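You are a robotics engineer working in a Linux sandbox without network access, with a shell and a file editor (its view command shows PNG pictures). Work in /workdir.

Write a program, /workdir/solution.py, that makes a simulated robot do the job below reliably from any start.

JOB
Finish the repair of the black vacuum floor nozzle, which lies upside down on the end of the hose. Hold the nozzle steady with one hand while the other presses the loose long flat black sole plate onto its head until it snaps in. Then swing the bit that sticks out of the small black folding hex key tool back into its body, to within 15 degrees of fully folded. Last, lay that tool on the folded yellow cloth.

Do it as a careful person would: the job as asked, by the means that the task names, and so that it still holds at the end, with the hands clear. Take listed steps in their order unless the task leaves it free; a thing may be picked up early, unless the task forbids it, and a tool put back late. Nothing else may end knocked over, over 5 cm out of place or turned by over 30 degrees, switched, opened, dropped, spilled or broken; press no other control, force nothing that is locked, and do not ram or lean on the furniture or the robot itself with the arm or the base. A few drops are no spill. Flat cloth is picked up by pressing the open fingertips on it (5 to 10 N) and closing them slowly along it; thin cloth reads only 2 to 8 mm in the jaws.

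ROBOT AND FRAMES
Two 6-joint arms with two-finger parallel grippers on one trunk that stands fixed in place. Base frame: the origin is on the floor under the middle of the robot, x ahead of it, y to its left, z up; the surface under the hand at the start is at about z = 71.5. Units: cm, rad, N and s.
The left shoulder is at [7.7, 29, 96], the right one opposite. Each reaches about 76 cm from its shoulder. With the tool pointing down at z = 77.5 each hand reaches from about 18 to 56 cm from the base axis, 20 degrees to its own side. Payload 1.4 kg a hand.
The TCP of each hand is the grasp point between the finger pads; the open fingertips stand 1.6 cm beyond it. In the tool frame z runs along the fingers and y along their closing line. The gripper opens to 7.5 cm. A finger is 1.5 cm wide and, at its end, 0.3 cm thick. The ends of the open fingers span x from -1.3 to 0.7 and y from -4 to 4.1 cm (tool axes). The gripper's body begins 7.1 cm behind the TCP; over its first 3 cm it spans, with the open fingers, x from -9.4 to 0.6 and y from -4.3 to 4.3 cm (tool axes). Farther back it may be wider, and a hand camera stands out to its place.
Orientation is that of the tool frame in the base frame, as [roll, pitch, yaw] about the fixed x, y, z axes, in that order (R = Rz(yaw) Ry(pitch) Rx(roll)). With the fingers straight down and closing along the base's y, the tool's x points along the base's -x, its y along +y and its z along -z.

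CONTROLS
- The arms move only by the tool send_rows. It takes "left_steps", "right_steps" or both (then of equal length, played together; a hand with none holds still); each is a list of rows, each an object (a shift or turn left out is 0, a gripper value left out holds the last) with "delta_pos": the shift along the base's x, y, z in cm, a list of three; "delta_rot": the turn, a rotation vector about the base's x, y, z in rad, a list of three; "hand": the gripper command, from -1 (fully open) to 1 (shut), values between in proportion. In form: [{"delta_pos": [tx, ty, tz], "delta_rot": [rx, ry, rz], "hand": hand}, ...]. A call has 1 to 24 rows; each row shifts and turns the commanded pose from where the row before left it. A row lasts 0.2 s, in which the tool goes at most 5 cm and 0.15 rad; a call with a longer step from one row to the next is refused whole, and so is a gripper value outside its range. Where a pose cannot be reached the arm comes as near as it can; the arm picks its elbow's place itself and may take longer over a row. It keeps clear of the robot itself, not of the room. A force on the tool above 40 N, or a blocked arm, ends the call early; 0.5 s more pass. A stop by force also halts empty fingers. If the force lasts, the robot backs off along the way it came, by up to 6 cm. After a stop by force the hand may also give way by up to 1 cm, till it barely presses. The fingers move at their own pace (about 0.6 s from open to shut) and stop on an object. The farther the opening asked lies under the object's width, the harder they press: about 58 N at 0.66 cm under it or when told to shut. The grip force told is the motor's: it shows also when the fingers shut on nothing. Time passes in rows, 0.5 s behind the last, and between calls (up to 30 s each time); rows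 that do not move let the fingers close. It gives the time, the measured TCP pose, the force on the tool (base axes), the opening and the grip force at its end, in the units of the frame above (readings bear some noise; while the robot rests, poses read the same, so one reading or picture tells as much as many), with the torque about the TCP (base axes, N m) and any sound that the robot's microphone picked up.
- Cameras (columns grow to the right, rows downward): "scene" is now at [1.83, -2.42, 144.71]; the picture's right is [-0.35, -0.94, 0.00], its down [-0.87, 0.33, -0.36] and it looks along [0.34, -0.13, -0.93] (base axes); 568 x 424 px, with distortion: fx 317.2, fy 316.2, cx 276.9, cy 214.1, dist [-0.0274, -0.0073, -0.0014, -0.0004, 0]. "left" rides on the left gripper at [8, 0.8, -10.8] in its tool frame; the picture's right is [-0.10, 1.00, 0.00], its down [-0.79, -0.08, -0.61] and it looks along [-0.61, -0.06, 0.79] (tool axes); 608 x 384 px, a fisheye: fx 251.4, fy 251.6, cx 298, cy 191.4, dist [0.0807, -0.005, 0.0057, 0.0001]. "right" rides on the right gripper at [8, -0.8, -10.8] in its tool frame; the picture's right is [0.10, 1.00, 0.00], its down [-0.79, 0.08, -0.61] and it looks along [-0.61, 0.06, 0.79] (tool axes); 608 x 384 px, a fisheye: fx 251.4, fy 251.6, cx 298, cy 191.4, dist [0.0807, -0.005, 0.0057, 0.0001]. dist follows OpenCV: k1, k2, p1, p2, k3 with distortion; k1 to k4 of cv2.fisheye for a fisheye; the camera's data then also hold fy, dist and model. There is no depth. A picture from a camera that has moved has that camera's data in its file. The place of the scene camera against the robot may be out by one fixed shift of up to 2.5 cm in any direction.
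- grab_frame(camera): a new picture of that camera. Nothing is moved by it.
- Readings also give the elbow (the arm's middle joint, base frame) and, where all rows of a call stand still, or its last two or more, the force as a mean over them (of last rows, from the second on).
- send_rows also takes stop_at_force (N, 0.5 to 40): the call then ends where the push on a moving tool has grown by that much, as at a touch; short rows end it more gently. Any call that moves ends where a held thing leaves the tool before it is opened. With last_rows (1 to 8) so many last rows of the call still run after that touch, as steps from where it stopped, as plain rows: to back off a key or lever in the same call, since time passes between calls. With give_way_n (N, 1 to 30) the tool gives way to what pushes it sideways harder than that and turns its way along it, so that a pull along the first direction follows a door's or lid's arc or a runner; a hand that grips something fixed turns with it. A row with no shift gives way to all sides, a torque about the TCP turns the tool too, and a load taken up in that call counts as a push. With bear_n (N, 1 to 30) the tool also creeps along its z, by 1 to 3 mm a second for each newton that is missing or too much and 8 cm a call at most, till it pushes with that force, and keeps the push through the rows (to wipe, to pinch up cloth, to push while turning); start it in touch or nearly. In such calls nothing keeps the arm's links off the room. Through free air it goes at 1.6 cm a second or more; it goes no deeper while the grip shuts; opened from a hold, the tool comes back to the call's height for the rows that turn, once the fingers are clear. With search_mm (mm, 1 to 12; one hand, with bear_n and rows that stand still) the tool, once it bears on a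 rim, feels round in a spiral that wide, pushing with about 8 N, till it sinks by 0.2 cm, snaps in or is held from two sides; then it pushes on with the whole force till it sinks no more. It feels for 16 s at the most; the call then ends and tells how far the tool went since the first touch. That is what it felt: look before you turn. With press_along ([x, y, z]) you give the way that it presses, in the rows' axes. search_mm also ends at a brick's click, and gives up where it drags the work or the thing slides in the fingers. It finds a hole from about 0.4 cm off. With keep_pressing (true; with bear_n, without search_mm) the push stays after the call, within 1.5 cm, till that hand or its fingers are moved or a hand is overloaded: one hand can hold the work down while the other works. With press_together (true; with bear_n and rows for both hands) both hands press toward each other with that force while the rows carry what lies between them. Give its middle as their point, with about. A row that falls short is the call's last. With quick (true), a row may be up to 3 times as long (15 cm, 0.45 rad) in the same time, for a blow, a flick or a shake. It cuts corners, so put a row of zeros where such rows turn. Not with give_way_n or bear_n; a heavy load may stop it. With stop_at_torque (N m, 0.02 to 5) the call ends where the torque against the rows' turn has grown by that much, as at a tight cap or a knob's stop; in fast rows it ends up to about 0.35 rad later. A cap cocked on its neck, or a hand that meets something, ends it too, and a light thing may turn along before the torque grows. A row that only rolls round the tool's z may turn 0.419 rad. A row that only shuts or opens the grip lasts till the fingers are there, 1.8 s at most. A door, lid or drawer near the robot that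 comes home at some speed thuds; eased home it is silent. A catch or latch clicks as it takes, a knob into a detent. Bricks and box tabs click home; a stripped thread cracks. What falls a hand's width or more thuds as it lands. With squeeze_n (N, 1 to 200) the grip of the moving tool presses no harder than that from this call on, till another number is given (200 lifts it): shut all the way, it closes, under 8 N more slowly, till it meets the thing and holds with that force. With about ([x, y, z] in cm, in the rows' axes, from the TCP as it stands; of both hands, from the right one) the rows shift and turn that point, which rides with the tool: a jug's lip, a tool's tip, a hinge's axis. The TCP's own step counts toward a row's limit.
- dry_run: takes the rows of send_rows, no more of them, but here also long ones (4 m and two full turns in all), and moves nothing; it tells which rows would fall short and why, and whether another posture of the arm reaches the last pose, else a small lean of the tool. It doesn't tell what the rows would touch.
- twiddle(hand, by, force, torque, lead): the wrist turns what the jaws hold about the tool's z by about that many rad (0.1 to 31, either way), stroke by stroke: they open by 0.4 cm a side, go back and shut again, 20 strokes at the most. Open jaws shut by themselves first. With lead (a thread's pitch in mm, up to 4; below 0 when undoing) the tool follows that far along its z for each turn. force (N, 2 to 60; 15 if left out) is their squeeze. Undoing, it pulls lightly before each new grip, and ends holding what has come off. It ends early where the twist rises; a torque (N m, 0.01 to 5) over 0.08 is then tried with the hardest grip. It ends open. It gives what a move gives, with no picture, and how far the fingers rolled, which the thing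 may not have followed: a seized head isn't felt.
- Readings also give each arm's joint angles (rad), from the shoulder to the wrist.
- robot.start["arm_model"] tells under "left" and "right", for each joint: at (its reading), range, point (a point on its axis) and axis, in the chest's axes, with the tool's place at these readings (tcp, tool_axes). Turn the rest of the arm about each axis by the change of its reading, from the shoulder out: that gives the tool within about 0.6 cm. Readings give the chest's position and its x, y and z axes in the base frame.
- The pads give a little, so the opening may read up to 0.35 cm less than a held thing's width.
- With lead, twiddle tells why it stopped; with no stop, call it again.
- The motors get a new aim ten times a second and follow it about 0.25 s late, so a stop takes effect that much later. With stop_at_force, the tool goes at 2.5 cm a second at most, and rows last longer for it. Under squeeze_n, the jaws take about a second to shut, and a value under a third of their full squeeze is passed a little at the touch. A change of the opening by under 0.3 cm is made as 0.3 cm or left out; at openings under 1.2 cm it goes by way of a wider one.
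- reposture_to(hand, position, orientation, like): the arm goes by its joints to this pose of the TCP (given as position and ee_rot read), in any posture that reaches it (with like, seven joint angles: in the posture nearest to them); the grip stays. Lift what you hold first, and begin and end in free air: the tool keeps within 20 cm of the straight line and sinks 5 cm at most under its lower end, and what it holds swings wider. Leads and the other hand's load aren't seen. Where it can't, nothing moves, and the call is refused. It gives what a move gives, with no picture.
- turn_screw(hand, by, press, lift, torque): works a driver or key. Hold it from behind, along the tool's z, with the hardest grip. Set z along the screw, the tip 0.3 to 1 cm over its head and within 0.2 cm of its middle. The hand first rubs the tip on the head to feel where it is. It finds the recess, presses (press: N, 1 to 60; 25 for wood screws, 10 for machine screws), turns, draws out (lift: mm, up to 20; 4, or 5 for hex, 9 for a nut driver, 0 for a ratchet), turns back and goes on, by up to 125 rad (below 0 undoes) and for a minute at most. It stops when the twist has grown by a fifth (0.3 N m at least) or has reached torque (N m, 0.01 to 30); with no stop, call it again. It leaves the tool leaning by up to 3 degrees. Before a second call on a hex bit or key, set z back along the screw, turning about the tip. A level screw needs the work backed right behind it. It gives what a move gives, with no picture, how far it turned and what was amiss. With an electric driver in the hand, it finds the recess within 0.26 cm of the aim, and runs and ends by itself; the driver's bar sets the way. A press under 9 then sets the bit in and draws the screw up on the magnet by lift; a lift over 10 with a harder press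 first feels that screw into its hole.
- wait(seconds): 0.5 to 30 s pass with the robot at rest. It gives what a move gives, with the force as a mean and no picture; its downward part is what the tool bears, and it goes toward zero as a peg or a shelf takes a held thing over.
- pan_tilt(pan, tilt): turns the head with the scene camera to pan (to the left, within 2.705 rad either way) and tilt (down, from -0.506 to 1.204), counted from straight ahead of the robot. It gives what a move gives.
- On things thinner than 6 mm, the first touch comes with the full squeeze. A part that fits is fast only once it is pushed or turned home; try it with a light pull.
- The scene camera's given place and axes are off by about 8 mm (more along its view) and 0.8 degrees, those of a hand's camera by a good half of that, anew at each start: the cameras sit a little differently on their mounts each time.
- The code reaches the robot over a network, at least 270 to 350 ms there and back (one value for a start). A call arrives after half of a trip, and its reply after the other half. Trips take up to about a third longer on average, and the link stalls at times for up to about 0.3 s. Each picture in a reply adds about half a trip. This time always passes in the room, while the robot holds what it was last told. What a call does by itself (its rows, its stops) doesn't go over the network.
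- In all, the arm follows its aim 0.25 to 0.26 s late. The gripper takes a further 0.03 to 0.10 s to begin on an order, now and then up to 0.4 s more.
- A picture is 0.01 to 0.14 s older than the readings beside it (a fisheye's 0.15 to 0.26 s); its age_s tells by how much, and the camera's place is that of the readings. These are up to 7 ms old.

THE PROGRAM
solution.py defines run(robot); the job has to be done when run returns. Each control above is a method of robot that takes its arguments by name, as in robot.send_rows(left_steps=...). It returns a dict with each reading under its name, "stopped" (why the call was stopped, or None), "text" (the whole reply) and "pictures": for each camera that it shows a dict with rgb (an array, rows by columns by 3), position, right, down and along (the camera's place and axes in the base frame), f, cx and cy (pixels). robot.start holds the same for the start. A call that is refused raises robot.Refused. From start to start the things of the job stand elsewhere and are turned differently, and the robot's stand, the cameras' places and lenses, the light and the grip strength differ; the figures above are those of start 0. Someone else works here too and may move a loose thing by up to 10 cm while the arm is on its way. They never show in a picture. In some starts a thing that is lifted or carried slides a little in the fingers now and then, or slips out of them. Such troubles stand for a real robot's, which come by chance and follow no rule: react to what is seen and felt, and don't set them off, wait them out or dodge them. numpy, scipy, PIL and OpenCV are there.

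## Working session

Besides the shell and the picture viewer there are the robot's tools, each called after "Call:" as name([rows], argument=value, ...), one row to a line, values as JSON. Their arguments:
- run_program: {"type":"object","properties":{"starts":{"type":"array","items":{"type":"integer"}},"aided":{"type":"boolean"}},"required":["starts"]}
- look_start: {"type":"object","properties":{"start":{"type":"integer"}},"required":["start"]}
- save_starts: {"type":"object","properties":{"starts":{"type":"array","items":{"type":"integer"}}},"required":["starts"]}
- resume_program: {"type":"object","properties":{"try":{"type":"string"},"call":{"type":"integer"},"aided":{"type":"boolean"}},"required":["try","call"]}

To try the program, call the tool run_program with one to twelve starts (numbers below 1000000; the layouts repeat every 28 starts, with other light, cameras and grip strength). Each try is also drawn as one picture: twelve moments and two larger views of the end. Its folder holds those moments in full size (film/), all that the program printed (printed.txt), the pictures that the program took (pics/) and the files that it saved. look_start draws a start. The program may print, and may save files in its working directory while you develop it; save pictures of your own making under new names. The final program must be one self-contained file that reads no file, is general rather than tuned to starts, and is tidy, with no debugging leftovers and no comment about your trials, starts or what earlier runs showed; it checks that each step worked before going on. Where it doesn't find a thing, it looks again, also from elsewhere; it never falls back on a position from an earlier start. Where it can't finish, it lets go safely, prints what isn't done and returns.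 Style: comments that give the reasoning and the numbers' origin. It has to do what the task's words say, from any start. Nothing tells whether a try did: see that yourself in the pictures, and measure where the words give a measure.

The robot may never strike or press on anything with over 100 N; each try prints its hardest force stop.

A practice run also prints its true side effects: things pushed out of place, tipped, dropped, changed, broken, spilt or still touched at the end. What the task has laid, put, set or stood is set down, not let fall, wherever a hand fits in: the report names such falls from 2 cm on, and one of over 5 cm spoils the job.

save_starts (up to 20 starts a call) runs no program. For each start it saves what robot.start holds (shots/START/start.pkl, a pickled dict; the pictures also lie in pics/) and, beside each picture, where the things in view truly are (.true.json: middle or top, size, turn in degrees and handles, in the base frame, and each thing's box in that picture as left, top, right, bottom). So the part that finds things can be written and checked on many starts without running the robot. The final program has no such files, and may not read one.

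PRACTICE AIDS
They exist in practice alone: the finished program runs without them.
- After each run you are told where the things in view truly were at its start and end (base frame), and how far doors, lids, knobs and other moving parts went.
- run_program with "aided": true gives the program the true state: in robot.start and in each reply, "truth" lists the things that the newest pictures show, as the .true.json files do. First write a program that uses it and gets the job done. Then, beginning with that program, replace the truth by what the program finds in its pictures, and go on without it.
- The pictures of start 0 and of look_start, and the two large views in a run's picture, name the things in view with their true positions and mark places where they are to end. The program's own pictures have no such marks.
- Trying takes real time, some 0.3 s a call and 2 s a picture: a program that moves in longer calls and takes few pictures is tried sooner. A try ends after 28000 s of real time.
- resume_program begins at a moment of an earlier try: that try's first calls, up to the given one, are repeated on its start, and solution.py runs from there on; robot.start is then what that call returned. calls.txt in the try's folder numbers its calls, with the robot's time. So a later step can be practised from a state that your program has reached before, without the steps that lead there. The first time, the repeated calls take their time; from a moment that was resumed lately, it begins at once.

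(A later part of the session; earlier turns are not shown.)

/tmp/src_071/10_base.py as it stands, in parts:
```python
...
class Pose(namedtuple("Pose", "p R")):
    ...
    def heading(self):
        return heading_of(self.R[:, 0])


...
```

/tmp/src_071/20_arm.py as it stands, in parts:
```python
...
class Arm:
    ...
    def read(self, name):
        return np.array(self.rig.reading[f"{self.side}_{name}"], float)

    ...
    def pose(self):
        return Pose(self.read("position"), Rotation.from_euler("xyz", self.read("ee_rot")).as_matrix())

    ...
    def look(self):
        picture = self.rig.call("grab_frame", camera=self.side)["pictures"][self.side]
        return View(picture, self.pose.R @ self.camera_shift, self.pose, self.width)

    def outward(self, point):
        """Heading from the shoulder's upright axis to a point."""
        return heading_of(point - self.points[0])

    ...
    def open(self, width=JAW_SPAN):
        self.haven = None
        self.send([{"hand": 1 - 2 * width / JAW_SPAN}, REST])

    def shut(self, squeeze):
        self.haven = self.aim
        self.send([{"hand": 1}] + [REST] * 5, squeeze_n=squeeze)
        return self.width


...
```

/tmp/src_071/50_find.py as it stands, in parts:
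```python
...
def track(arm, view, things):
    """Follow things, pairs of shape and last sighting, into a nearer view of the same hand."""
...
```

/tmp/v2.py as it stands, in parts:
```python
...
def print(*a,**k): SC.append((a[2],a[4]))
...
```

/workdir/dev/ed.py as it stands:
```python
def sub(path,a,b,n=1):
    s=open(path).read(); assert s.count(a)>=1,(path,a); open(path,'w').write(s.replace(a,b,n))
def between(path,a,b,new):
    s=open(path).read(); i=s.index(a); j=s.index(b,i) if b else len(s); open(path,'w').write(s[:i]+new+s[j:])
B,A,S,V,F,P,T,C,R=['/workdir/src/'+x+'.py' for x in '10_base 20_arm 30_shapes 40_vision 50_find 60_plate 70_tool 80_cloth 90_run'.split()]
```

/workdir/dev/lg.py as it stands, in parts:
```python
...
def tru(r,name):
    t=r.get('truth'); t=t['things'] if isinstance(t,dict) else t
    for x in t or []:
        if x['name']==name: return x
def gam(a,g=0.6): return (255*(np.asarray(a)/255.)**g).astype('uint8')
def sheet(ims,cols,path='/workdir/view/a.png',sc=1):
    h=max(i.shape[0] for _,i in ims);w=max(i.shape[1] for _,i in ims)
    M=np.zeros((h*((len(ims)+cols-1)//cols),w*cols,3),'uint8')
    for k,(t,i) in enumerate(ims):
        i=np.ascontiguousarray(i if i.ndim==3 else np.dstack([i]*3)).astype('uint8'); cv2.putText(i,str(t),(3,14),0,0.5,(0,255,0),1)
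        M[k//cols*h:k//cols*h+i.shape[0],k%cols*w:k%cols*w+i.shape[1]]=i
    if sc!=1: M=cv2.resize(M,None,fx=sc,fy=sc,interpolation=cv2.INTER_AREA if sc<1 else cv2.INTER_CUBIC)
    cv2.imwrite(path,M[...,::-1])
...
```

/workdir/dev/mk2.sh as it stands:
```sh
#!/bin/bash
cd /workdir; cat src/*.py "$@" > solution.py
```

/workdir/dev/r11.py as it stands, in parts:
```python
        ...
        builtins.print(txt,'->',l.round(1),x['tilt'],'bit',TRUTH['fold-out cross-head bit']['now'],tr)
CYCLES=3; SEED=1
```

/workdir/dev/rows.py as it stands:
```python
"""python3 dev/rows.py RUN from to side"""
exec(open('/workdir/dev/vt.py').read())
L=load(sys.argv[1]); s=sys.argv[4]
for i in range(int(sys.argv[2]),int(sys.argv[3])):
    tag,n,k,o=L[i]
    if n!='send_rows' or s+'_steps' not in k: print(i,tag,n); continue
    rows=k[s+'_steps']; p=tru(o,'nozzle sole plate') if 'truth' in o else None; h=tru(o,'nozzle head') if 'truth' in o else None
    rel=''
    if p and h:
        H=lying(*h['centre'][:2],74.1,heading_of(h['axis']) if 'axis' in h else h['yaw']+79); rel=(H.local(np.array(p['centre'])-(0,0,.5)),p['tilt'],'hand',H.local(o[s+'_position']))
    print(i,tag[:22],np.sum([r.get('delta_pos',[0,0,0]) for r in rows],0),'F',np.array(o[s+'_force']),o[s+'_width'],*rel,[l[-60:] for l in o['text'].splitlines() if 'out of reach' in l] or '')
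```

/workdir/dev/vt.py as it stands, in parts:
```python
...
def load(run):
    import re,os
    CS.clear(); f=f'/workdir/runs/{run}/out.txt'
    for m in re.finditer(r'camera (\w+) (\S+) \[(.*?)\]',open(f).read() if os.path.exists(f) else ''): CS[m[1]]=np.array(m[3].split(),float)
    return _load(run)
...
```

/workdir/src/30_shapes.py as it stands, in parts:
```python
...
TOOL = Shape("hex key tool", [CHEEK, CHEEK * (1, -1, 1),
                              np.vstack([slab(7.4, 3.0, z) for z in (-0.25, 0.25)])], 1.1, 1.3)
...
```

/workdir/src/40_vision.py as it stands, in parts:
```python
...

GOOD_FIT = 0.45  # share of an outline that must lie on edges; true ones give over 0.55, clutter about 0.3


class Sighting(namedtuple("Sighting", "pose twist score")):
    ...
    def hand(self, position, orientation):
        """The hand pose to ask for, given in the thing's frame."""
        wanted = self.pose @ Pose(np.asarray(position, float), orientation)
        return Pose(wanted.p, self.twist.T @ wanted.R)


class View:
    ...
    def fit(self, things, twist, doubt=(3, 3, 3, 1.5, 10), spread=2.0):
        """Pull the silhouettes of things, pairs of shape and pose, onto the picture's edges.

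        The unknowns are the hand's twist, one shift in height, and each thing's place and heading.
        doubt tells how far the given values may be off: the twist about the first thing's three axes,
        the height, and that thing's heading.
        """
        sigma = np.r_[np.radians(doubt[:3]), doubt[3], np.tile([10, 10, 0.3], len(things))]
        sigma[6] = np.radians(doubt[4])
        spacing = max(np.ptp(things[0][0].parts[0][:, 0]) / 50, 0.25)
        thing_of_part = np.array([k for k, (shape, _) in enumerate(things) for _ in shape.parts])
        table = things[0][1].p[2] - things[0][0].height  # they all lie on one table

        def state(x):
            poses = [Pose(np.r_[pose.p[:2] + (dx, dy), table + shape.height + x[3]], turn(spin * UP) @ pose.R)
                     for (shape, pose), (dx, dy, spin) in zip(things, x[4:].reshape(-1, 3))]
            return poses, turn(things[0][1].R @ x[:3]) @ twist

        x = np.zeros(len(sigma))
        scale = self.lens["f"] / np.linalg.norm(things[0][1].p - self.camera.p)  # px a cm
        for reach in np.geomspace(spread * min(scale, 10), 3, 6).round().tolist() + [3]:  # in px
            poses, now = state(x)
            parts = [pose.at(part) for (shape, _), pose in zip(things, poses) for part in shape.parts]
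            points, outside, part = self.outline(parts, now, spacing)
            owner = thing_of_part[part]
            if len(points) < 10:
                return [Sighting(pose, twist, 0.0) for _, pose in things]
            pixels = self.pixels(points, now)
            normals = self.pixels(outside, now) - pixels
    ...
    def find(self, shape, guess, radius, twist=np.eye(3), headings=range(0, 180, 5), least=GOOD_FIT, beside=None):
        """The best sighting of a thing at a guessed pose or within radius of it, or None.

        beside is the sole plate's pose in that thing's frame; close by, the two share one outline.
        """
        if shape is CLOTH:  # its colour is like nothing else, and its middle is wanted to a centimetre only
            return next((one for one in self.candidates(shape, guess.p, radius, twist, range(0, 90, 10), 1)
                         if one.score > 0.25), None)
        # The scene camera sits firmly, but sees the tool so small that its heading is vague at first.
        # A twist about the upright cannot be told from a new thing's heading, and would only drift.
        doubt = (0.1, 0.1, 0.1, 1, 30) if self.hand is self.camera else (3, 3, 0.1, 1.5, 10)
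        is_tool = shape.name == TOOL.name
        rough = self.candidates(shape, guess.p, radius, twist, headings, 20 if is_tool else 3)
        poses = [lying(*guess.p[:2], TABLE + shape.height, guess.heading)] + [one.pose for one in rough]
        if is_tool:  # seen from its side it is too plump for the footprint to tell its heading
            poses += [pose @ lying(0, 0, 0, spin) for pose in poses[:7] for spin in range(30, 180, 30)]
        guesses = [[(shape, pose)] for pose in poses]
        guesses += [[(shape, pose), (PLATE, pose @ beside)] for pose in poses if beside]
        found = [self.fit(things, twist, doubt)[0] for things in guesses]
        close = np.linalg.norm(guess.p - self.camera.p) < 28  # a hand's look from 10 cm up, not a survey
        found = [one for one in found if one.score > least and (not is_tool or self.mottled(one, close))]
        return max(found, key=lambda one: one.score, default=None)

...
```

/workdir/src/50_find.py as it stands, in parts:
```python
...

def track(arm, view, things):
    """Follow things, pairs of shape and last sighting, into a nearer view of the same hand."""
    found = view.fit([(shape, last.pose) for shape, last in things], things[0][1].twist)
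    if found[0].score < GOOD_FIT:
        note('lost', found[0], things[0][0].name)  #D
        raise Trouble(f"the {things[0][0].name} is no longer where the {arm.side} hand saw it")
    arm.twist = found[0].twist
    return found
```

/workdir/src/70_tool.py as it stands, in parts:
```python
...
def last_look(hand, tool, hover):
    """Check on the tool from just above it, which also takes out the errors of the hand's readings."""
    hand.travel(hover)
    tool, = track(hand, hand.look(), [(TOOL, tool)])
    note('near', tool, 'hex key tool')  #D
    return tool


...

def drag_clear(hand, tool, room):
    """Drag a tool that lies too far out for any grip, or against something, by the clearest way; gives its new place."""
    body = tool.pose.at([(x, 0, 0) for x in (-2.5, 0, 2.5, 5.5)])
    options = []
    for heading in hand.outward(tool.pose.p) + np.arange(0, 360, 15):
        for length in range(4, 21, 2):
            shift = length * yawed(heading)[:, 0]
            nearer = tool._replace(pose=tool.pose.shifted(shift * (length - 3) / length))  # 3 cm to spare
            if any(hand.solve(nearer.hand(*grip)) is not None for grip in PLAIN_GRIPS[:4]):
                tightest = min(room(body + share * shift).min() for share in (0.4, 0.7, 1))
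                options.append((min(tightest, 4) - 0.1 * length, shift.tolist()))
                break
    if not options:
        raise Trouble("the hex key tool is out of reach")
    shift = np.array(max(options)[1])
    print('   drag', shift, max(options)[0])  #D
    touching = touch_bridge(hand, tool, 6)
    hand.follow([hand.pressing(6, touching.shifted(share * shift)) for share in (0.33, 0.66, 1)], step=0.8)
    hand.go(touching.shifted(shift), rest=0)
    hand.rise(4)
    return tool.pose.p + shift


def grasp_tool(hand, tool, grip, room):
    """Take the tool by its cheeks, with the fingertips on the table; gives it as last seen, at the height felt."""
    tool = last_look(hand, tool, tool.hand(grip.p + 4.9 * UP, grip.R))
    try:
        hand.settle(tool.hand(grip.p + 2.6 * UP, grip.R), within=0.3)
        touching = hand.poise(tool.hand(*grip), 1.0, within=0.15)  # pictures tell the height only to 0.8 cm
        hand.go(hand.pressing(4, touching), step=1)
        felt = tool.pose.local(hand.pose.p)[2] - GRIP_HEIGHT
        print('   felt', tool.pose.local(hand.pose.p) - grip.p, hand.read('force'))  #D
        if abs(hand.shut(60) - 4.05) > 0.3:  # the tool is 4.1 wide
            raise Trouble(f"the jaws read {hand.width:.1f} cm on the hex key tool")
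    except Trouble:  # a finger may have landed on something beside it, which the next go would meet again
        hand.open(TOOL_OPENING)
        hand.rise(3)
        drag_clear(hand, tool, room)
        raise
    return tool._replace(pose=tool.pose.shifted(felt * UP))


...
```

```bash
cd /workdir; python3 dev/rows.py 073_start71017 364 390 right | cut -c1-200; python3 - <<'E'
exec(open('/workdir/dev/vt.py').read())
L=load('073_start71017'); ims=[]
for i,(t,n,k,o) in enumerate(L):
    if 355<=i<=401:
        x=tru(o,'folding hex key tool') if o.get('truth') else None
        if x and i>378: print(i,x['centre'],x['tilt'],x['yaw'],o.get('right_width'))
        if n=='grab_frame' and k['camera']=='right': ims.append((i,gam(o['pictures']['right']['rgb'],0.7)))
sheet(ims,2)
E
```

```text
364 settle<grasp_tool [-0.19  0.21 -2.59] F [-3.3 -0.7  1.2] 6.02 [-1.76 12.41 -2.6 ] 0 hand [ 10.85 -17.9    1.94] 
365 settle<grasp_tool [-0.1  -0.27  0.12] F [2.  1.1 0.7] 6.02 [-1.76 12.41 -2.6 ] 0 hand [ 10.89 -18.13   1.78] 
366 settle<grasp_tool [ 0.07 -0.11  0.28] F [ 4.   1.8 -1.1] 6.02 [-1.76 12.41 -2.6 ] 0 hand [ 11.03 -18.35   1.72] 
367 settle<grasp_tool [0.17 0.13 0.34] F [ 2.9  1.1 -1. ] 6.02 [-1.76 12.41 -2.6 ] 0 hand [ 10.97 -18.28   1.84] 
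368 settle<poise [ 0.15  0.04 -1.38] F [-0.6 -0.4  2.2] 6.02 [-1.76 12.41 -2.6 ] 0 hand [ 11.14 -17.64   1.54] 
369 settle<poise [-0.48 -0.18 -1.08] F [-1.2 -0.3  1.4] 6.02 [-1.76 12.41 -2.6 ] 0 hand [ 11.01 -18.14   0.29] 
370 settle<poise [ 0.01 -0.01  0.17] F [-4.5 -1.9  1.2] 6.02 [-1.76 12.41 -2.6 ] 0 hand [ 10.99 -18.34   0.3 ] 
371 settle<poise [0.19 0.09 0.16] F [-3.9 -1.2  1. ] 6.02 [-1.76 12.41 -2.6 ] 0 hand [ 11.01 -18.31   0.31] 
372 settle<poise [0.15 0.09 0.15] F [ 4.3  2.7 -0.3] 6.02 [-1.76 12.41 -2.6 ] 0 hand [ 11.06 -17.96   0.64] 
373 settle<poise [-0.17 -0.07 -0.18] F [1.3 1.3 0.9] 6.02 [-1.76 12.41 -2.6 ] 0 hand [ 11.07 -18.19   0.42] 
374 grasp_tool<lay_tool [-0.76 -0.33 -1.99] F [-0.8  0.8  4.3] 6.01 [-1.76 12.41 -2.6 ] 0 hand [ 10.96 -18.67  -0.81] 
375 shut<grasp_tool [0 0 0] F [-1.1  0.6  3.4] 4.38 [-1.76 12.41 -2.6 ] 0 hand [ 11.05 -18.46  -0.86] 
376 open<grasp_tool [0 0 0] F [-0.6 -0.4  5.2] 5.96 [-1.76 12.41 -2.6 ] 0 hand [ 10.78 -18.96  -0.77] 
377 rise<grasp_tool [0.05 0.11 4.13] F [-0.8  0.6 -2.2] 5.98 [-1.76 12.41 -2.6 ] 0 hand [ 10.64 -19.35   1.58] 
378 rise<grasp_tool [0.   0.   0.85] F [ 1.4 -0.6 -2.5] 5.98 [-1.76 12.41 -2.6 ] 0 hand [ 10.67 -19.39   2.42] 
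379 may_follow<reaches dry_run
380 travel<last_look [0.82 0.26 0.98] F [-3.8 -1.8  1. ] 5.98 [-1.76 12.41 -2.6 ] 0 hand [ 11.15 -18.25   4.63] 
381 last_look<touch_bridge grab_frame
382 shut<touch_bridge [0 0 0] F [-2.8 -1.3  0.4] 0.0 
383 settle<poise [ 0.33  0.11 -3.05] F [-4.8 -2.   2.2] 0.0 
384 settle<poise [ 0.07  0.03 -0.31] F [-4.5 -2.4  2. ] 0.0 
385 touch_bridge<drag_clea [-0.85 -0.23 -2.27] F [-3.5 -2.3  9.7] 0.0 
386 drag_clear<grasp_tool [ 3.07  2.47 -0.3 ] F [1.4 0.5 0.6] 0.0 
387 rise<park [0.   0.   9.35] F [ 1.3 -0.4 -1.3] 0.0 
388 rise<park [0.  0.  0.8] F [ 1.7 -0.4 -2. ] 0.0 
389 retake_aim<park reposture_to
379 [44.7, -13.7, 73.4] 21 178.0 None
380 [44.7, -13.7, 73.4] 21 178.0 5.98
381 [44.7, -13.7, 73.4] 21 178.0 None
382 [44.7, -13.7, 73.4] 21 178.0 0.0
383 [44.7, -13.7, 73.4] 19 178.0 0.0
384 [44.7, -13.7, 73.4] 18 178.0 0.0
385 [44.7, -13.7, 73.3] 16 179.0 0.0
386 [46.8, -13.7, 73.5] 90 -22.0 0.0
387 [46.6, -13.7, 73.5] 90 -19.0 0.0
388 [46.6, -13.7, 73.5] 90 -19.0 0.0
389 [46.6, -13.7, 73.5] 90 -19.0 0.0
390 [46.6, -13.7, 73.5] 90 -19.0 0.0
391 [46.6, -13.7, 73.5] 90 -19.0 0.0
392 [46.6, -13.7, 73.5] 90 -19.0 None
393 [46.6, -13.7, 73.5] 90 -19.0 0.0
394 [46.6, -13.7, 73.5] 90 -19.0 None
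395 [46.6, -13.7, 73.5] 90 -19.0 0.0
396 [46.6, -13.7, 73.5] 90 -19.0 None
397 [46.6, -13.7, 73.5] 90 -19.0 5.96
398 [46.6, -13.7, 73.5] 90 -19.0 None
399 [46.6, -13.7, 73.5] 90 -19.0 5.96
400 [46.6, -13.7, 73.5] 90 -19.0 None
401 [46.6, -13.7, 73.5] 90 -19.0 None
```

View /workdir/view/a.png

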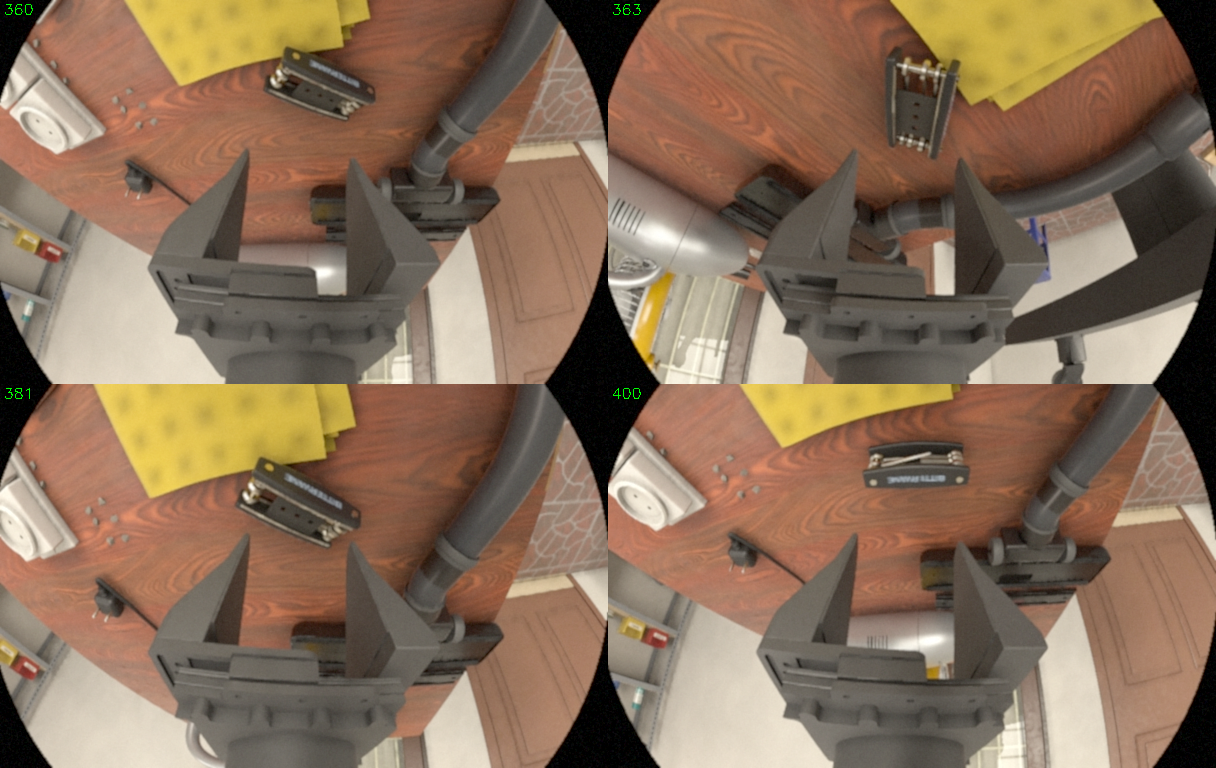

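```bash
cd /workdir; cat > /tmp/e.py <<'E'
exec(open('/workdir/dev/ed.py').read())
sub(V,'''        the height, and that thing's heading.
''','''        the height, and that thing's heading. Edges are sought within spread (cm) at first, and 3 px at last.
''')
sub(V,".round().tolist() + [3]:  # in px",".round().tolist() + [3]:")
sub(V,'''        found = [self.fit(things, twist, doubt)[0] for things in guesses]
''','''        found = [self.fit(things, twist, doubt)[0] for things in guesses]
        found += [self.fit(things, twist, doubt, NARROW)[0] for things in guesses[:4] if is_tool]
''')
sub(V,'''clutter about 0.3
''','''clutter about 0.3
NARROW = 0.8  # a second, narrow search for the tool's edges, as a wide one may latch onto the cloth's dark rim
''')
sub(F,'''def track(arm, view, things):''','''def track(arm, view, things, spreads=(2.0,)):''')
sub(F,'''    found = view.fit([(shape, last.pose) for shape, last in things], things[0][1].twist)
''','''    guesses = [(shape, last.pose) for shape, last in things]
    found = max((view.fit(guesses, things[0][1].twist, spread=spread) for spread in spreads),
                key=lambda found: found[0].score)
''')
sub(T,"track(hand, hand.look(), [(TOOL, tool)])","track(hand, hand.look(), [(TOOL, tool)], (2.0, NARROW))")
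sub(T,'''def drag_clear(hand, tool, room):
    """Drag a tool that lies too far out for any grip, or against something, by the clearest way; gives its new place."""
''','''def drag_clear(hand, tool, room, leeway=45):
    """Drag a tool that no grip gets at, by the clearest way within leeway of that to the shoulder; gives its place."""
''')
sub(T,"hand.outward(tool.pose.p) + np.arange(0, 360, 15)","hand.outward(tool.pose.p) + 180 + np.arange(-leeway, leeway + 1, 15)")
sub(T,'''        drag_clear(hand, tool, room)
        raise
''','''        drag_clear(hand, tool, room, leeway=180)
        raise
''')
sub(T,"if abs(hand.shut(60) - 4.05) > 0.3:  # the tool is 4.1 wide","if not 3.75 < hand.shut(60) < 4.5:  # it is 4.1 wide, and 4.4 with a corner up on the cloth")
sub('/workdir/dev/r11.py',"CYCLES=3; SEED=1","CYCLES=3; SEED=2")
E
python3 /tmp/e.py && dev/mk2.sh dev/spy.py dev/r11.py && python3 -c "import solution; print(solution.NARROW, solution.SEED)"; grep -n "drag_clear" src/*.py
```

```text
0.8 2
src/70_tool.py:99:def drag_clear(hand, tool, room, leeway=45):
src/70_tool.py:136:        drag_clear(hand, tool, room, leeway=180)
src/70_tool.py:269:            place = drag_clear(hand, tool, room)
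src/80_cloth.py:27:            place = drag_clear(hand, tool, room)
```

Call:
run_program(starts=[71013,71010,71016,71017,71005], aided=true)

```text
start 71013: the program ran to its end; ended at 733 s after 452 calls; force stops 0; side effects: none; picture: runs/074_start71013/film.png
truly, at the start (base frame, cm): vacuum floor nozzle middle [45.2, 2.1, 73.5], turned 105.0 degrees; nozzle head middle [53.7, 6.5, 72.8], turned to 0.0 degrees (shut -14.0, open 14.0); folding hex key tool middle [56.2, -13.2, 72.6], turned -150.0 degrees; folded cleaning cloth middle [39.6, -24.0, 72.5], turned -135.0 degrees; vacuum hose handle middle [30.8, -9.4, 73.4], turned 105.0 degrees; steel parts dish middle [44.2, -40.7, 72.3], turned -131.0 degrees; six millimetre hex key middle [54.7, -11.7, 72.7], turned to 0.0 degrees (shut 0.0, open 180.0); five millimetre hex key middle [55.4, -11.3, 72.7], turned to 0.0 degrees (shut 0.0, open 180.0); four millimetre hex key middle [56.0, -11.0, 72.7], turned to 0.0 degrees (shut 0.0, open 180.0); far nozzle wheel middle [51.4, -0.5, 74.4], turned to 0.0 degrees (shut 0.0, open 360.0); near nozzle wheel middle [46.4, 6.9, 74.4], turned to 0.0 degrees (shut 0.0, open 360.0)
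truly, at the end (base frame, cm): vacuum floor nozzle middle [45.2, 2.1, 73.5], turned 105.0 degrees; nozzle head middle [53.7, 6.5, 72.8], turned to 0.0 degrees (shut -14.0, open 14.0); fold-out cross-head bit middle [36.8, -27.2, 74.6], turned to -0.0 degrees (shut 0.0, open 180.0); folding hex key tool middle [38.1, -26.8, 74.6], turned -81.0 degrees; folded cleaning cloth middle [38.1, -25.8, 72.5], turned -134.0 degrees; three millimetre hex key middle [36.1, -28.0, 74.6], turned to -0.0 degrees (shut 0.0, open 180.0); two millimetre hex key middle [35.9, -26.2, 74.7], turned to 3.2 degrees (shut 0.0, open 180.0); six millimetre hex key middle [40.2, -27.0, 74.5], turned to -0.0 degrees (shut 0.0, open 180.0); five millimetre hex key middle [40.1, -26.2, 74.5], turned to -0.0 degrees (shut 0.0, open 180.0); steel parts dish middle [44.2, -40.7, 72.3], turned -131.0 degrees; four millimetre hex key middle [40.0, -25.5, 74.6], turned to 2.7 degrees (shut 0.0, open 180.0); plastic chip middle [15.2, -22.7, 71.6], turned -165.0 degrees; vacuum hose handle middle [30.8, -9.4, 73.4], turned 105.0 degrees
truly, parts that move: nozzle head turns from -14 (shut) to 14 (open) degrees: 0 at the start, 0 to 0 on the way, 0 at the end; six millimetre hex key turns from 0 (shut) to 180 (open) degrees: 0 at the start, 0 to 1.2 on the way, -0 at the end; five millimetre hex key turns from 0 (shut) to 180 (open) degrees: 0 at the start, 0 to 1.5 on the way, -0 at the end; four millimetre hex key turns from 0 (shut) to 180 (open) degrees: 0 at the start, 0 to 2.8 on the way, 2.7 at the end; far nozzle wheel turns from 0 (shut) to 360 (open) degrees: 0 at the start, 0 to 0 on the way, 0 at the end; near nozzle wheel turns from 0 (shut) to 360 (open) degrees: 0 at the start, 0 to 0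 on the way, 0 at the end; fold-out cross-head bit turns from 0 (shut) to 180 (open) degrees: 178 at the start, -0 to 180 on the way, -0 at the end; three millimetre hex key turns from 0 (shut) to 180 (open) degrees: 0 at the start, 0 to 2.2 on the way, -0 at the end
drop at call 119: off 1.0 skew -20 tilt 35 z 73.6 -> [-0.1  0.3  1.1] 1 bit 10.3 ['the hex key tool did not lie flat']
drop at call 243: off 3.9 skew 40 tilt 90 z 73.5 -> [-0.9  0.5  1.1] 179 bit 0.9 ['the hex key tool did not lie flat']
drop at call 362: off 1.2 skew -20 tilt 145 z 73.6 -> [0.7 0.7 1.1] 179 bit -0.0 ['the hex key tool did not lie flat']

start 71010: the program ran to its end; ended at 826 s after 516 calls; force stops 0; side effects: none; picture: runs/074_start71010/film.png
truly, at the start (base frame, cm): vacuum floor nozzle middle [48.8, -1.5, 73.5], turned 105.0 degrees; nozzle head middle [57.2, 2.9, 72.8], turned to 0.0 degrees (shut -14.0, open 14.0); folding hex key tool middle [61.7, -16.6, 72.6], turned -175.0 degrees; folded cleaning cloth middle [43.1, -27.6, 72.5], turned -135.0 degrees; near nozzle wheel middle [49.9, 3.4, 74.4], turned to 0.0 degrees (shut 0.0, open 360.0); vacuum hose handle middle [34.3, -13.0, 73.4], turned 105.0 degrees; far nozzle wheel middle [54.9, -4.0, 74.4], turned to 0.0 degrees (shut 0.0, open 360.0); nozzle sole plate middle [66.5, 11.4, 72.0], turned -135.0 degrees; steel parts dish middle [47.7, -44.2, 72.3], turned -131.0 degrees
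truly, at the end (base frame, cm): vacuum floor nozzle middle [48.8, -1.5, 73.5], turned 105.0 degrees; nozzle head middle [57.2, 2.9, 72.8], turned to 0.0 degrees (shut -14.0, open 14.0); fold-out cross-head bit middle [40.6, -27.3, 74.3], turned to 12.8 degrees (shut 0.0, open 180.0); folding hex key tool middle [42.0, -27.5, 74.6], turned 86.0 degrees; folded cleaning cloth middle [42.3, -27.8, 72.5], turned -136.0 degrees; two millimetre hex key middle [39.8, -28.3, 74.7], turned to 0.4 degrees (shut 0.0, open 180.0); three millimetre hex key middle [40.0, -26.5, 74.7], turned to 0.5 degrees (shut 0.0, open 180.0); six millimetre hex key middle [44.1, -27.1, 74.6], turned to 1.6 degrees (shut 0.0, open 180.0); steel parts dish middle [47.7, -44.2, 72.3], turned -131.0 degrees; vacuum hose handle middle [34.3, -13.0, 73.4], turned 105.0 degrees
truly, parts that move: nozzle head turns from -14 (shut) to 14 (open) degrees: 0 at the start, 0 to 0 on the way, 0 at the end; near nozzle wheel turns from 0 (shut) to 360 (open) degrees: 0 at the start, 0 to 0 on the way, 0 at the end; far nozzle wheel turns from 0 (shut) to 360 (open) degrees: 0 at the start, 0 to 0 on the way, 0 at the end; fold-out cross-head bit turns from 0 (shut) to 180 (open) degrees: 178 at the start, 11.8 to 178 on the way, 12.8 at the end; three millimetre hex key turns from 0 (shut) to 180 (open) degrees: 0 at the start, 0 to 0.5 on the way, 0.5 at the end; two millimetre hex key turns from 0 (shut) to 180 (open) degrees: 0 at the start, 0 to 0.4 on the way, 0.4 at the end; six millimetre hex key turns from 0 (shut) to 180 (open) degrees: 0 at the start, 0 to 1.6 on the way, 1.6 at the end; five millimetre hex key turns from 0 (shut) to 180 (open) degrees: 0 at the start, 0 to 2.9 on the way, 2.9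 at the end
drop failed stopped in row 6 (right hand): the held thing left the tool; the commanded pose is now the measured one
drop at call 205: off 2.8 skew -60 tilt 17 z 73.6 -> [-0.3 -2.6  1.1] 1 bit 13.0 ['stopped in row 5 (right hand): the held thing le', 'the hex key tool did not lie flat', 'the hex key tool did not lie flat', 'the hex key tool did not lie flat']
drop failed the hex key tool is no longer where the right hand saw it
drop at call 392: off -6.2 skew -60 tilt 1 z 74.6 -> [2.1 1.9 1.1] 1 bit 12.6 ['the hex key tool is no longer where the right ha']
drop at call 472: off -0.5 skew 90 tilt 1 z 74.6 -> [ 0.  -0.4  1.1] 1 bit 12.8 []

start 71016: the program ran to its end; ended at 653 s after 410 calls; force stops 0; side effects: none; picture: runs/074_start71016/film.png
truly, at the start (base frame, cm): vacuum floor nozzle middle [35.5, -1.5, 73.5], turned 150.0 degrees; nozzle head middle [38.4, 7.6, 72.8], turned to 0.0 degrees (shut -14.0, open 14.0); fold-out cross-head bit middle [51.8, -1.5, 72.5], turned to 178.0 degrees (shut 0.0, open 180.0); folding hex key tool middle [51.6, -6.8, 72.6], turned 0.0 degrees; folded cleaning cloth middle [50.0, -24.0, 72.5], turned -90.0 degrees; near nozzle wheel middle [32.9, 2.7, 74.4], turned to 0.0 degrees (shut 0.0, open 360.0); vacuum hose handle middle [33.4, -19.9, 73.4], turned 150.0 degrees; far nozzle wheel middle [41.7, 1.0, 74.4], turned to 0.0 degrees (shut 0.0, open 360.0); nozzle sole plate middle [39.0, 20.1, 72.0], turned -90.0 degrees; hand vacuum dust cup middle [50.4, 25.8, 76.8], turned -95.0 degrees; hand vacuum switch middle [58.9, 25.0, 86.4], turned to -11.0 degrees (shut -11.0, open 11.0); clear-handled screwdriver middle [46.8, 31.1, 72.0], turned -99.0 degrees; fan speed knob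 middle [53.0, 39.4, 97.5], turned to 0.0 degrees (shut 0.0, open 100.0); silver hand vacuum middle [66.7, 24.3, 79.7], turned -95.0 degrees; fan front grille middle [54.5, 45.2, 87.0], turned -91.0 degrees; black-handled paint brush middle [46.0, 43.7, 72.1], turned -89.0 degrees
truly, at the end (base frame, cm): vacuum floor nozzle middle [35.5, -1.5, 73.5], turned 150.0 degrees; nozzle head middle [38.4, 7.6, 72.8], turned to 0.0 degrees (shut -14.0, open 14.0); folding hex key tool middle [50.3, -24.2, 74.6], turned -90.0 degrees; folded cleaning cloth middle [50.2, -25.1, 72.5], turned -87.0 degrees; fan speed knob middle [53.0, 39.4, 97.5], turned to 0.0 degrees (shut 0.0, open 100.0); fan front grille middle [54.5, 45.2, 87.0], turned -91.0 degrees; black dusting brush attachment middle [43.2, 49.9, 73.4], turned -86.0 degrees; clear-handled screwdriver middle [46.8, 31.1, 72.0], turned -99.0 degrees; black-handled paint brush middle [46.0, 43.7, 72.1], turned -89.0 degrees; vacuum hose handle middle [33.4, -19.9, 73.4], turned 150.0 degrees; fan rotor middle [58.7, 45.2, 87.0], turned to -0.0 degrees (shut 0.0, open 360.0); six millimetre hex key middle [48.2, -24.8, 74.6], turned to 3.2 degrees (shut 0.0, open 180.0); five millimetre hex key middle [48.2, -23.9, 74.6], turned to 3.5 degrees (shut 0.0, open 180.0); nozzle sole plate middle [39.0, 20.1, 72.0], turned -90.0 degrees; yellow desk fan middle [60.2, 45.1, 86.2], turned -91.0 degrees; four millimetre hex key middle [48.2, -23.3, 74.6], turned to 4.4 degrees (shut 0.0, open 180.0)
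truly, parts that move: nozzle head turns from -14 (shut) to 14 (open) degrees: 0 at the start, 0 to 0 on the way, 0 at the end; fold-out cross-head bit turns from 0 (shut) to 180 (open) degrees: 178 at the start, 10.6 to 180 on the way, 11.8 at the end; near nozzle wheel turns from 0 (shut) to 360 (open) degrees: 0 at the start, 0 to 0 on the way, 0 at the end; far nozzle wheel turns from 0 (shut) to 360 (open) degrees: 0 at the start, 0 to 0 on the way, 0 at the end; hand vacuum switch turns from -11 (shut) to 11 (open) degrees: -11 at the start, -11 to -11 on the way, -11 at the end; fan speed knob turns from 0 (shut) to 100 (open) degrees: 0 at the start, 0 to 0 on the way, 0 at the end; fan rotor turns from 0 (shut) to 360 (open) degrees: -0 at the start, -0 to -0 on the way, -0 at the end; four millimetre hex key turns from 0 (shut) to 180 (open) degrees: 0 at the start, 0 to 4.4 on the way, 4.4 at the end
drop at call 99: off 3.5 skew -60 tilt 22 z 73.4 -> [-0.1 -1.2  1.1] 1 bit 11.1 ['the right hand does not see the hex key tool nea', 'the right hand does not see the hex key tool nea']
drop at call 205: off 1.9 skew 40 tilt 32 z 73.5 -> [-0.2 -0.3  1.1] 1 bit 10.7 ['the hex key tool did not lie flat']
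drop at call 326: off 2.0 skew 90 tilt 21 z 73.7 -> [-0.9  0.1  1.1] 1 bit 11.8 []

start 71017: the program ran to its end; ended at 116 s after 67 calls; force stops 0; side effects: none; picture: runs/074_start71017/film.png
truly, at the start (base frame, cm): vacuum floor nozzle middle [45.2, 2.1, 73.5], turned 105.0 degrees; nozzle head middle [53.7, 6.5, 72.8], turned to 0.0 degrees (shut -14.0, open 14.0); folding hex key tool middle [62.5, -10.3, 72.6], turned -11.0 degrees; folded cleaning cloth middle [39.6, -24.0, 72.5], turned -135.0 degrees; near nozzle wheel middle [46.4, 6.9, 74.4], turned to 0.0 degrees (shut 0.0, open 360.0); vacuum hose handle middle [30.8, -9.4, 73.4], turned 105.0 degrees; plastic chip middle [15.2, -22.7, 71.6], turned -165.0 degrees; far nozzle wheel middle [51.4, -0.5, 74.4], turned to 0.0 degrees (shut 0.0, open 360.0); steel parts dish middle [44.2, -40.7, 72.3], turned -131.0 degrees; nozzle sole plate middle [63.0, 14.9, 72.0], turned -135.0 degrees
truly, at the end (base frame, cm): vacuum floor nozzle middle [45.2, 2.1, 73.5], turned 105.0 degrees; nozzle head middle [53.7, 6.5, 72.8], turned to 0.0 degrees (shut -14.0, open 14.0); fold-out cross-head bit middle [61.6, -9.5, 72.5], turned to 177.9 degrees (shut 0.0, open 180.0); folding hex key tool middle [60.3, -14.6, 72.6], turned -11.0 degrees; folded cleaning cloth middle [39.6, -24.0, 72.5], turned -135.0 degrees; five millimetre hex key middle [59.6, -16.6, 72.7], turned to 0.0 degrees (shut 0.0, open 180.0); six millimetre hex key middle [60.5, -16.8, 72.7], turned to 0.0 degrees (shut 0.0, open 180.0); four millimetre hex key middle [59.0, -16.5, 72.7], turned to 0.0 degrees (shut 0.0, open 180.0); two millimetre hex key middle [59.9, -12.4, 72.6], turned to 0.0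 degrees (shut 0.0, open 180.0); three millimetre hex key middle [61.7, -12.8, 72.6], turned to 0.0 degrees (shut 0.0, open 180.0); grit crumb middle [57.8, -27.0, 71.7], turned 153.0 degrees; grit crumb middle [59.2, -28.7, 71.8], turned -118.0 degrees; grit crumb middle [55.8, -28.4, 71.8], turned 16.0 degrees; grit crumb middle [57.5, -30.7, 71.8], turned 5.0 degrees; far nozzle wheel middle [51.4, -0.5, 74.4], turned to 0.0 degrees (shut 0.0, open 360.0); grit crumb middle [54.5, -30.0, 71.7], turned -117.0 degrees
truly, parts that move: nozzle head turns from -14 (shut) to 14 (open) degrees: 0 at the start, 0 to 0 on the way, 0 at the end; near nozzle wheel turns from 0 (shut) to 360 (open) degrees: 0 at the start, 0 to 0 on the way, 0 at the end; far nozzle wheel turns from 0 (shut) to 360 (open) degrees: 0 at the start, 0 to 0 on the way, 0 at the end; fan speed knob turns from 0 (shut) to 100 (open) degrees: 0 at the start, 0 to 0 on the way, 0 at the end; fold-out cross-head bit turns from 0 (shut) to 180 (open) degrees: 178 at the start, 177.9 to 178 on the way, 177.9 at the end; five millimetre hex key turns from 0 (shut) to 180 (open) degrees: 0 at the start, 0 to 0 on the way, 0 at the end; six millimetre hex key turns from 0 (shut) to 180 (open) degrees: 0 at the start, 0 to 0 on the way, 0 at the end; four millimetre hex key turns from 0 (shut) to 180 (open) degrees: 0 at the start, 0 to 0 on the way, 0 at the end
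Traceback (most recent call last):
  File "solution.py", line 1517, in run
    try: (globals().get('dev_run') or _run)(Spy(robot))
         ~~~~~~~~~~~~~~~~~~~~~~~~~~~~~~~~~~^^^^^^^^^^^^
  File "solution.py", line 1540, in dev_run
    grip=next(g for g in PLAIN_GRIPS if can_hold(hand,g,tool)); tool=grasp_tool(hand,tool,grip,room)
StopIteration

start 71005: the program ran to its end; ended at 815 s after 427 calls; force stops 0; side effects: multitool was dropped, not set down; folding hex key tool was let fall 16 cm into its place; picture: runs/074_start71005/film.png
truly, at the start (base frame, cm): vacuum floor nozzle middle [48.8, -1.5, 73.5], turned 105.0 degrees; nozzle head middle [57.2, 2.9, 72.8], turned to 0.0 degrees (shut -14.0, open 14.0); fold-out cross-head bit middle [56.9, -22.7, 72.5], turned to 178.0 degrees (shut 0.0, open 180.0); folding hex key tool middle [60.9, -19.2, 72.6], turned 134.0 degrees; folded cleaning cloth middle [43.1, -27.6, 72.5], turned -135.0 degrees; vacuum hose handle middle [34.3, -13.0, 73.4], turned 105.0 degrees; near nozzle wheel middle [49.9, 3.4, 74.4], turned to 0.0 degrees (shut 0.0, open 360.0); far nozzle wheel middle [54.9, -4.0, 74.4], turned to 0.0 degrees (shut 0.0, open 360.0); nozzle sole plate middle [66.5, 11.4, 72.0], turned -135.0 degrees; steel parts dish middle [47.7, -44.2, 72.3], turned -131.0 degrees
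truly, at the end (base frame, cm): vacuum floor nozzle middle [48.8, -1.5, 73.5], turned 105.0 degrees; nozzle head middle [57.2, 2.9, 72.8], turned to 0.0 degrees (shut -14.0, open 14.0); folding hex key tool middle [40.9, -28.1, 74.6], turned -88.0 degrees; folded cleaning cloth middle [41.4, -28.2, 72.5], turned -135.0 degrees; six millimetre hex key middle [38.8, -28.8, 74.6], turned to 3.4 degrees (shut 0.0, open 180.0); five millimetre hex key middle [38.8, -27.9, 74.6], turned to 4.2 degrees (shut 0.0, open 180.0); four millimetre hex key middle [38.7, -27.3, 74.5], turned to 5.5 degrees (shut 0.0, open 180.0); steel parts dish middle [47.7, -44.2, 72.3], turned -131.0 degrees; vacuum hose handle middle [34.3, -13.0, 73.4], turned 105.0 degrees
truly, parts that move: nozzle head turns from -14 (shut) to 14 (open) degrees: 0 at the start, 0 to 0 on the way, 0 at the end; fold-out cross-head bit turns from 0 (shut) to 180 (open) degrees: 178 at the start, 12.1 to 178.1 on the way, 12.2 at the end; near nozzle wheel turns from 0 (shut) to 360 (open) degrees: 0 at the start, 0 to 0 on the way, 0 at the end; far nozzle wheel turns from 0 (shut) to 360 (open) degrees: 0 at the start, 0 to 0 on the way, 0 at the end; two millimetre hex key turns from 0 (shut) to 180 (open) degrees: 0 at the start, 0 to 5.5 on the way, 5.5 at the end; three millimetre hex key turns from 0 (shut) to 180 (open) degrees: 0 at the start, 0 to 4 on the way, 4 at the end; six millimetre hex key turns from 0 (shut) to 180 (open) degrees: 0 at the start, 0 to 3.4 on the way, 3.4 at the end; five millimetre hex key turns from 0 (shut) to 180 (open) degrees: 0 at the start, 0 to 4.2 on the way, 4.2 at the end
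drop at call 143: off 2.4 skew 0 tilt 25 z 73.4 -> [17.5  1.7 18. ] 32 bit 13.0 ['the right hand does not see the hex key tool nea', 'the right hand does not see the hex key tool nea', 'the hex key tool did not lie flat', 'the hex key tool is no longer where the right ha', 'the right hand does not see the hex key tool nea', 'the right hand does not see the hex key tool nea', 'the right hand does not see the hex key tool nea']
drop failed the right hand does not see the hex key tool near [ 49. -43.  74.]
drop at call 338: off 9.6 skew 0 tilt 14 z 80.0 -> [ 0.3 -0.4  1.1] 1 bit 12.2 ['the right hand does not see the hex key tool nea']
drop failed the right hand does not see the hex key tool near [ 49. -43.  74.]
drop at call 408: off -7.1 skew 0 tilt 1 z 74.6 -> [ 0.3 -0.4  1.1] 1 bit 12.2 []
```

```bash
cd /workdir; cut -c1-170 runs/074_start71017/out.txt | head -24; echo; awk '/drop at call 143/,/drop at call 408/' runs/074_start71005/out.txt | grep -v "scene cloth" | cut -c1-170
```

```text
camera left 0.58 [0.13 0.06 0.07]
camera right 0.61 [-0.19 -0.12 -0.52]
22 scene hex key tool 0.79 [64.61 -9.96 72.31] 78.4 tw [-0. -0. -0.] err [ 0.74 -2.   -0.29] -0.6
28 tool hex key tool 0.78 [62.9  -9.7  72.04] 77.0 tw [-0.3 -1.3  0. ] err [ 0.66 -0.28 -0.56] -2.0
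   bit [0.46 0.  ] (np.True_, np.False_) False
   drag [-3.43 -7.23  0.  ] 0.997112399339676
31 near hex key tool 0.74 [62.78 -9.61 72.2 ] 76.6 tw [-0.2 -2.4  0. ] err [ 0.73 -0.14 -0.4 ] -2.4
   bridge [-0.15 -0.07  0.22] [-5.6 -2.2  8.4]
45 tool hex key tool 0.82 [ 60.74 -14.25  72.  ] 76.8 tw [ 0.1 -2.8  0. ] err [ 0.43 -0.37 -0.6 ] -2.2
   bit [ 0.17 -0.01] (np.True_, np.True_) False
48 tool hex key tool 0.80 [ 60.63 -14.04  72.09] 76.8 tw [ 0.1 -2.4  0. ] err [ 0.61 -0.22 -0.51] -2.2
   bit [ 0.1  -0.01] (np.True_, np.True_) False
51 near hex key tool 0.77 [ 60.53 -14.04  72.19] 76.6 tw [ 0.2 -2.6  0. ] err [ 0.59 -0.12 -0.41] -2.4
   bridge [-0.29 -0.08  0.15] [ 2.7  0.6 13.8]
55 fingertip TRUE bit 177.9 ([60.3, -14.6, 72.6], -11.0, 1)
61 scene hex key tool 0.77 [ 62.58 -14.51  72.16] 81.3 tw [-0.  0.  0.] err [ 0.52 -2.22 -0.44] 2.3
67 tool hex key tool 0.80 [ 60.6  -14.06  71.98] 77.1 tw [ 0.4 -2.   0. ] err [ 0.59 -0.19 -0.62] -1.9
   bit [ 0.22 -0.  ] (np.True_, np.True_) False
Traceback (most recent call last):
  File "solution.py", line 1517, in run
    try: (globals().get('dev_run') or _run)(Spy(robot))
         ~~~~~~~~~~~~~~~~~~~~~~~~~~~~~~~~~~^^^^^^^^^^^^
  File "solution.py", line 1540, in dev_run
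    grip=next(g for g in PLAIN_GRIPS if can_hold(hand,g,tool)); tool=grasp_tool(hand,tool,grip,room)

drop at call 143: off 2.4 skew 0 tilt 25 z 73.4
151 scene hex key tool 0.66 [ 49.93 -21.78  72.42] 139.4 tw [-0.  0. -0.] err [-1.85 -0.29 -0.98] 1.4
157 tool hex key tool 0.64 [ 52.5  -22.21  71.89] 138.6 tw [-0.1 -1.   0.1] err [ 0.35  1.1  -1.51] 0.6
   bit [0.   0.14] (np.True_, np.False_) True
160 tool hex key tool 0.66 [ 52.15 -22.62  72.23] 138.2 tw [ 0.1 -1.4  0.1] err [ 0.37  0.57 -1.17] 0.2
   bit [-0.02  0.15] (np.True_, np.False_) True
TROUBLE the right hand does not see the hex key tool near [ 52. -23.  72.]
171 high hex key tool 0.75 [ 48.36 -42.5   73.85] 53.8 tw [1.6 0.4 0. ] err [ 10.85 -16.74   0.45] -84.2
TROUBLE the right hand does not see the hex key tool near [ 48. -43.  74.]
183 scene hex key tool 0.67 [ 50.4  -21.95  72.4 ] 140.3 tw [-0.  0.  0.] err [-1.39 -0.11 -1.  ] 2.3
189 askew 2 hex key tool 0.62 [ 51.35 -22.29  72.45] 136.7 tw [ 0.7 -2.4 -0. ] err [-0.46  0.28 -0.95] -1.3
TROUBLE the hex key tool did not lie flat
202 scene hex key tool 0.71 [ 50.43 -21.09  72.56] 135.2 tw [-0.  0.  0.] err [-1.95 -0.46 -0.04] 2.2
208 tool hex key tool 0.77 [ 51.91 -22.17  72.71] 137.7 tw [ 0.8 -1.3  0. ] err [-0.15 -0.12  0.11] 4.7
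   bit [0.   0.01] (np.True_, np.True_) False
211 near hex key tool 0.67 [ 52.11 -21.98  72.58] -43.3 tw [-0.9  1.9  0.1] err [-0.15  0.16 -0.02] 3.7
   bridge [-0.36 -0.12 -0.07] [ 3.5  0.4 12.9]
217 fingertip TRUE bit 12.2 ([52.1, -22.2, 72.6], -137.0, 1)
225 scene hex key tool 0.78 [ 50.47 -21.1   72.56] 133.9 tw [-0.  0.  0.] err [-1.92 -0.44 -0.04] 0.9
231 tool hex key tool 0.82 [ 51.65 -21.95  72.51] 136.0 tw [ 1.7 -3.1  0.1] err [-0.49 -0.16 -0.09] 3.0
   bit [0.01 0.  ] (np.True_, np.True_) False
234 near hex key tool 0.54 [ 49.38 -20.07  74.9 ] 136.0 tw [ 0.9 -3.   0.1] err [-3.41 -0.54  2.3 ] 3.0
   felt [ 0.16  0.33 -0.29] [ 0.1 -0.5  3.7]
   drag [2.93 2.72 0.  ] 3.59327621459961
248 lost hex key tool 0.04 [ 48.65 -19.49  74.87] 135.6 tw [ 0.9 -3.   0.1] err [-3.7   0.63 -2.43] -55.4
TROUBLE the hex key tool is no longer where the right hand saw it
270 high hex key tool 0.72 [ 48.45 -42.98  73.68] 54.4 tw [1.5 0.7 0. ] err [ 16.34   6.41 -18.22] 76.4
TROUBLE the right hand does not see the hex key tool near [ 48. -43.  74.]
294 high hex key tool 0.77 [ 48.68 -42.33  73.5 ] 49.8 tw [ 1.4 -0.5  0. ] err [ 16.25   7.74 -18.4 ] 72.8
TROUBLE the right hand does not see the hex key tool near [ 49. -42.  73.]
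314 high hex key tool 0.79 [ 48.62 -42.68  73.53] -128.8 tw [-1.5 -0.1  0. ] err [ 16.37   7.29 -18.17] 74.2
TROUBLE the right hand does not see the hex key tool near [ 49. -43.  74.]
332 high hex key tool 0.75 [ 48.61 -42.52  73.56] -129.0 tw [-1.4  0.2  0. ] err [ 16.56   7.34 -17.94] 74.0
drop at call 338: off 9.6 skew 0 tilt 14 z 80.0
348 !! ['travel', 'park'] thud None
348 high hex key tool 0.84 [ 48.86 -42.67  73.41] 50.0 tw [ 1.1 -0.4  0. ] err [ -2.31 -15.5   -1.19] 18.0
TROUBLE the right hand does not see the hex key tool near [ 49. -43.  73.]
362 high hex key tool 0.77 [ 43.95 -28.8   73.77] 33.4 tw [0.5 0.4 0. ] err [ 0.88 -1.13 -0.83] 1.4
368 tool hex key tool 0.77 [ 43.2  -28.47  74.43] 34.5 tw [0.3 0.4 0. ] err [ 0.42 -0.47 -0.17] 2.5
   bit [-0.    0.01] (np.True_, np.True_) False
371 near hex key tool 0.72 [ 42.86 -28.49  75.  ] -146.0 tw [-1.   1.2  0.1] err [ 0.12 -0.3   0.4 ] 2.0
   felt [ 0.49 -0.2  -0.32] [-0.4  0.9  4.7]
   hold 0.86 0.07
   hold 0.58 0.07
383 cloth cloth 0.44 [ 40.5 -28.5  73.5] 50.0 tw [ 0.6 -1.4  0.1] err [ 0.49 -0.78  0.  ] 5.0
387 setdown TRUE bit 12.2 ([40.9, -28.5, 74.5], -87.0, 2)
394 tool hex key tool 0.90 [ 41.29 -28.01  74.76] 5.3 tw [0.6 0.3 0. ] err [0.39 0.08 0.16] 3.3
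   bit [-0.01 -0.  ] (np.True_, np.True_) False
402 high hex key tool 0.78 [ 48.62 -42.96  73.61] -126.7 tw [-1.4 -0.4  0. ] err [  7.19 -15.12  -0.99] 51.3
drop at call 408: off -7.1 skew 0 tilt 1 z 74.6
```

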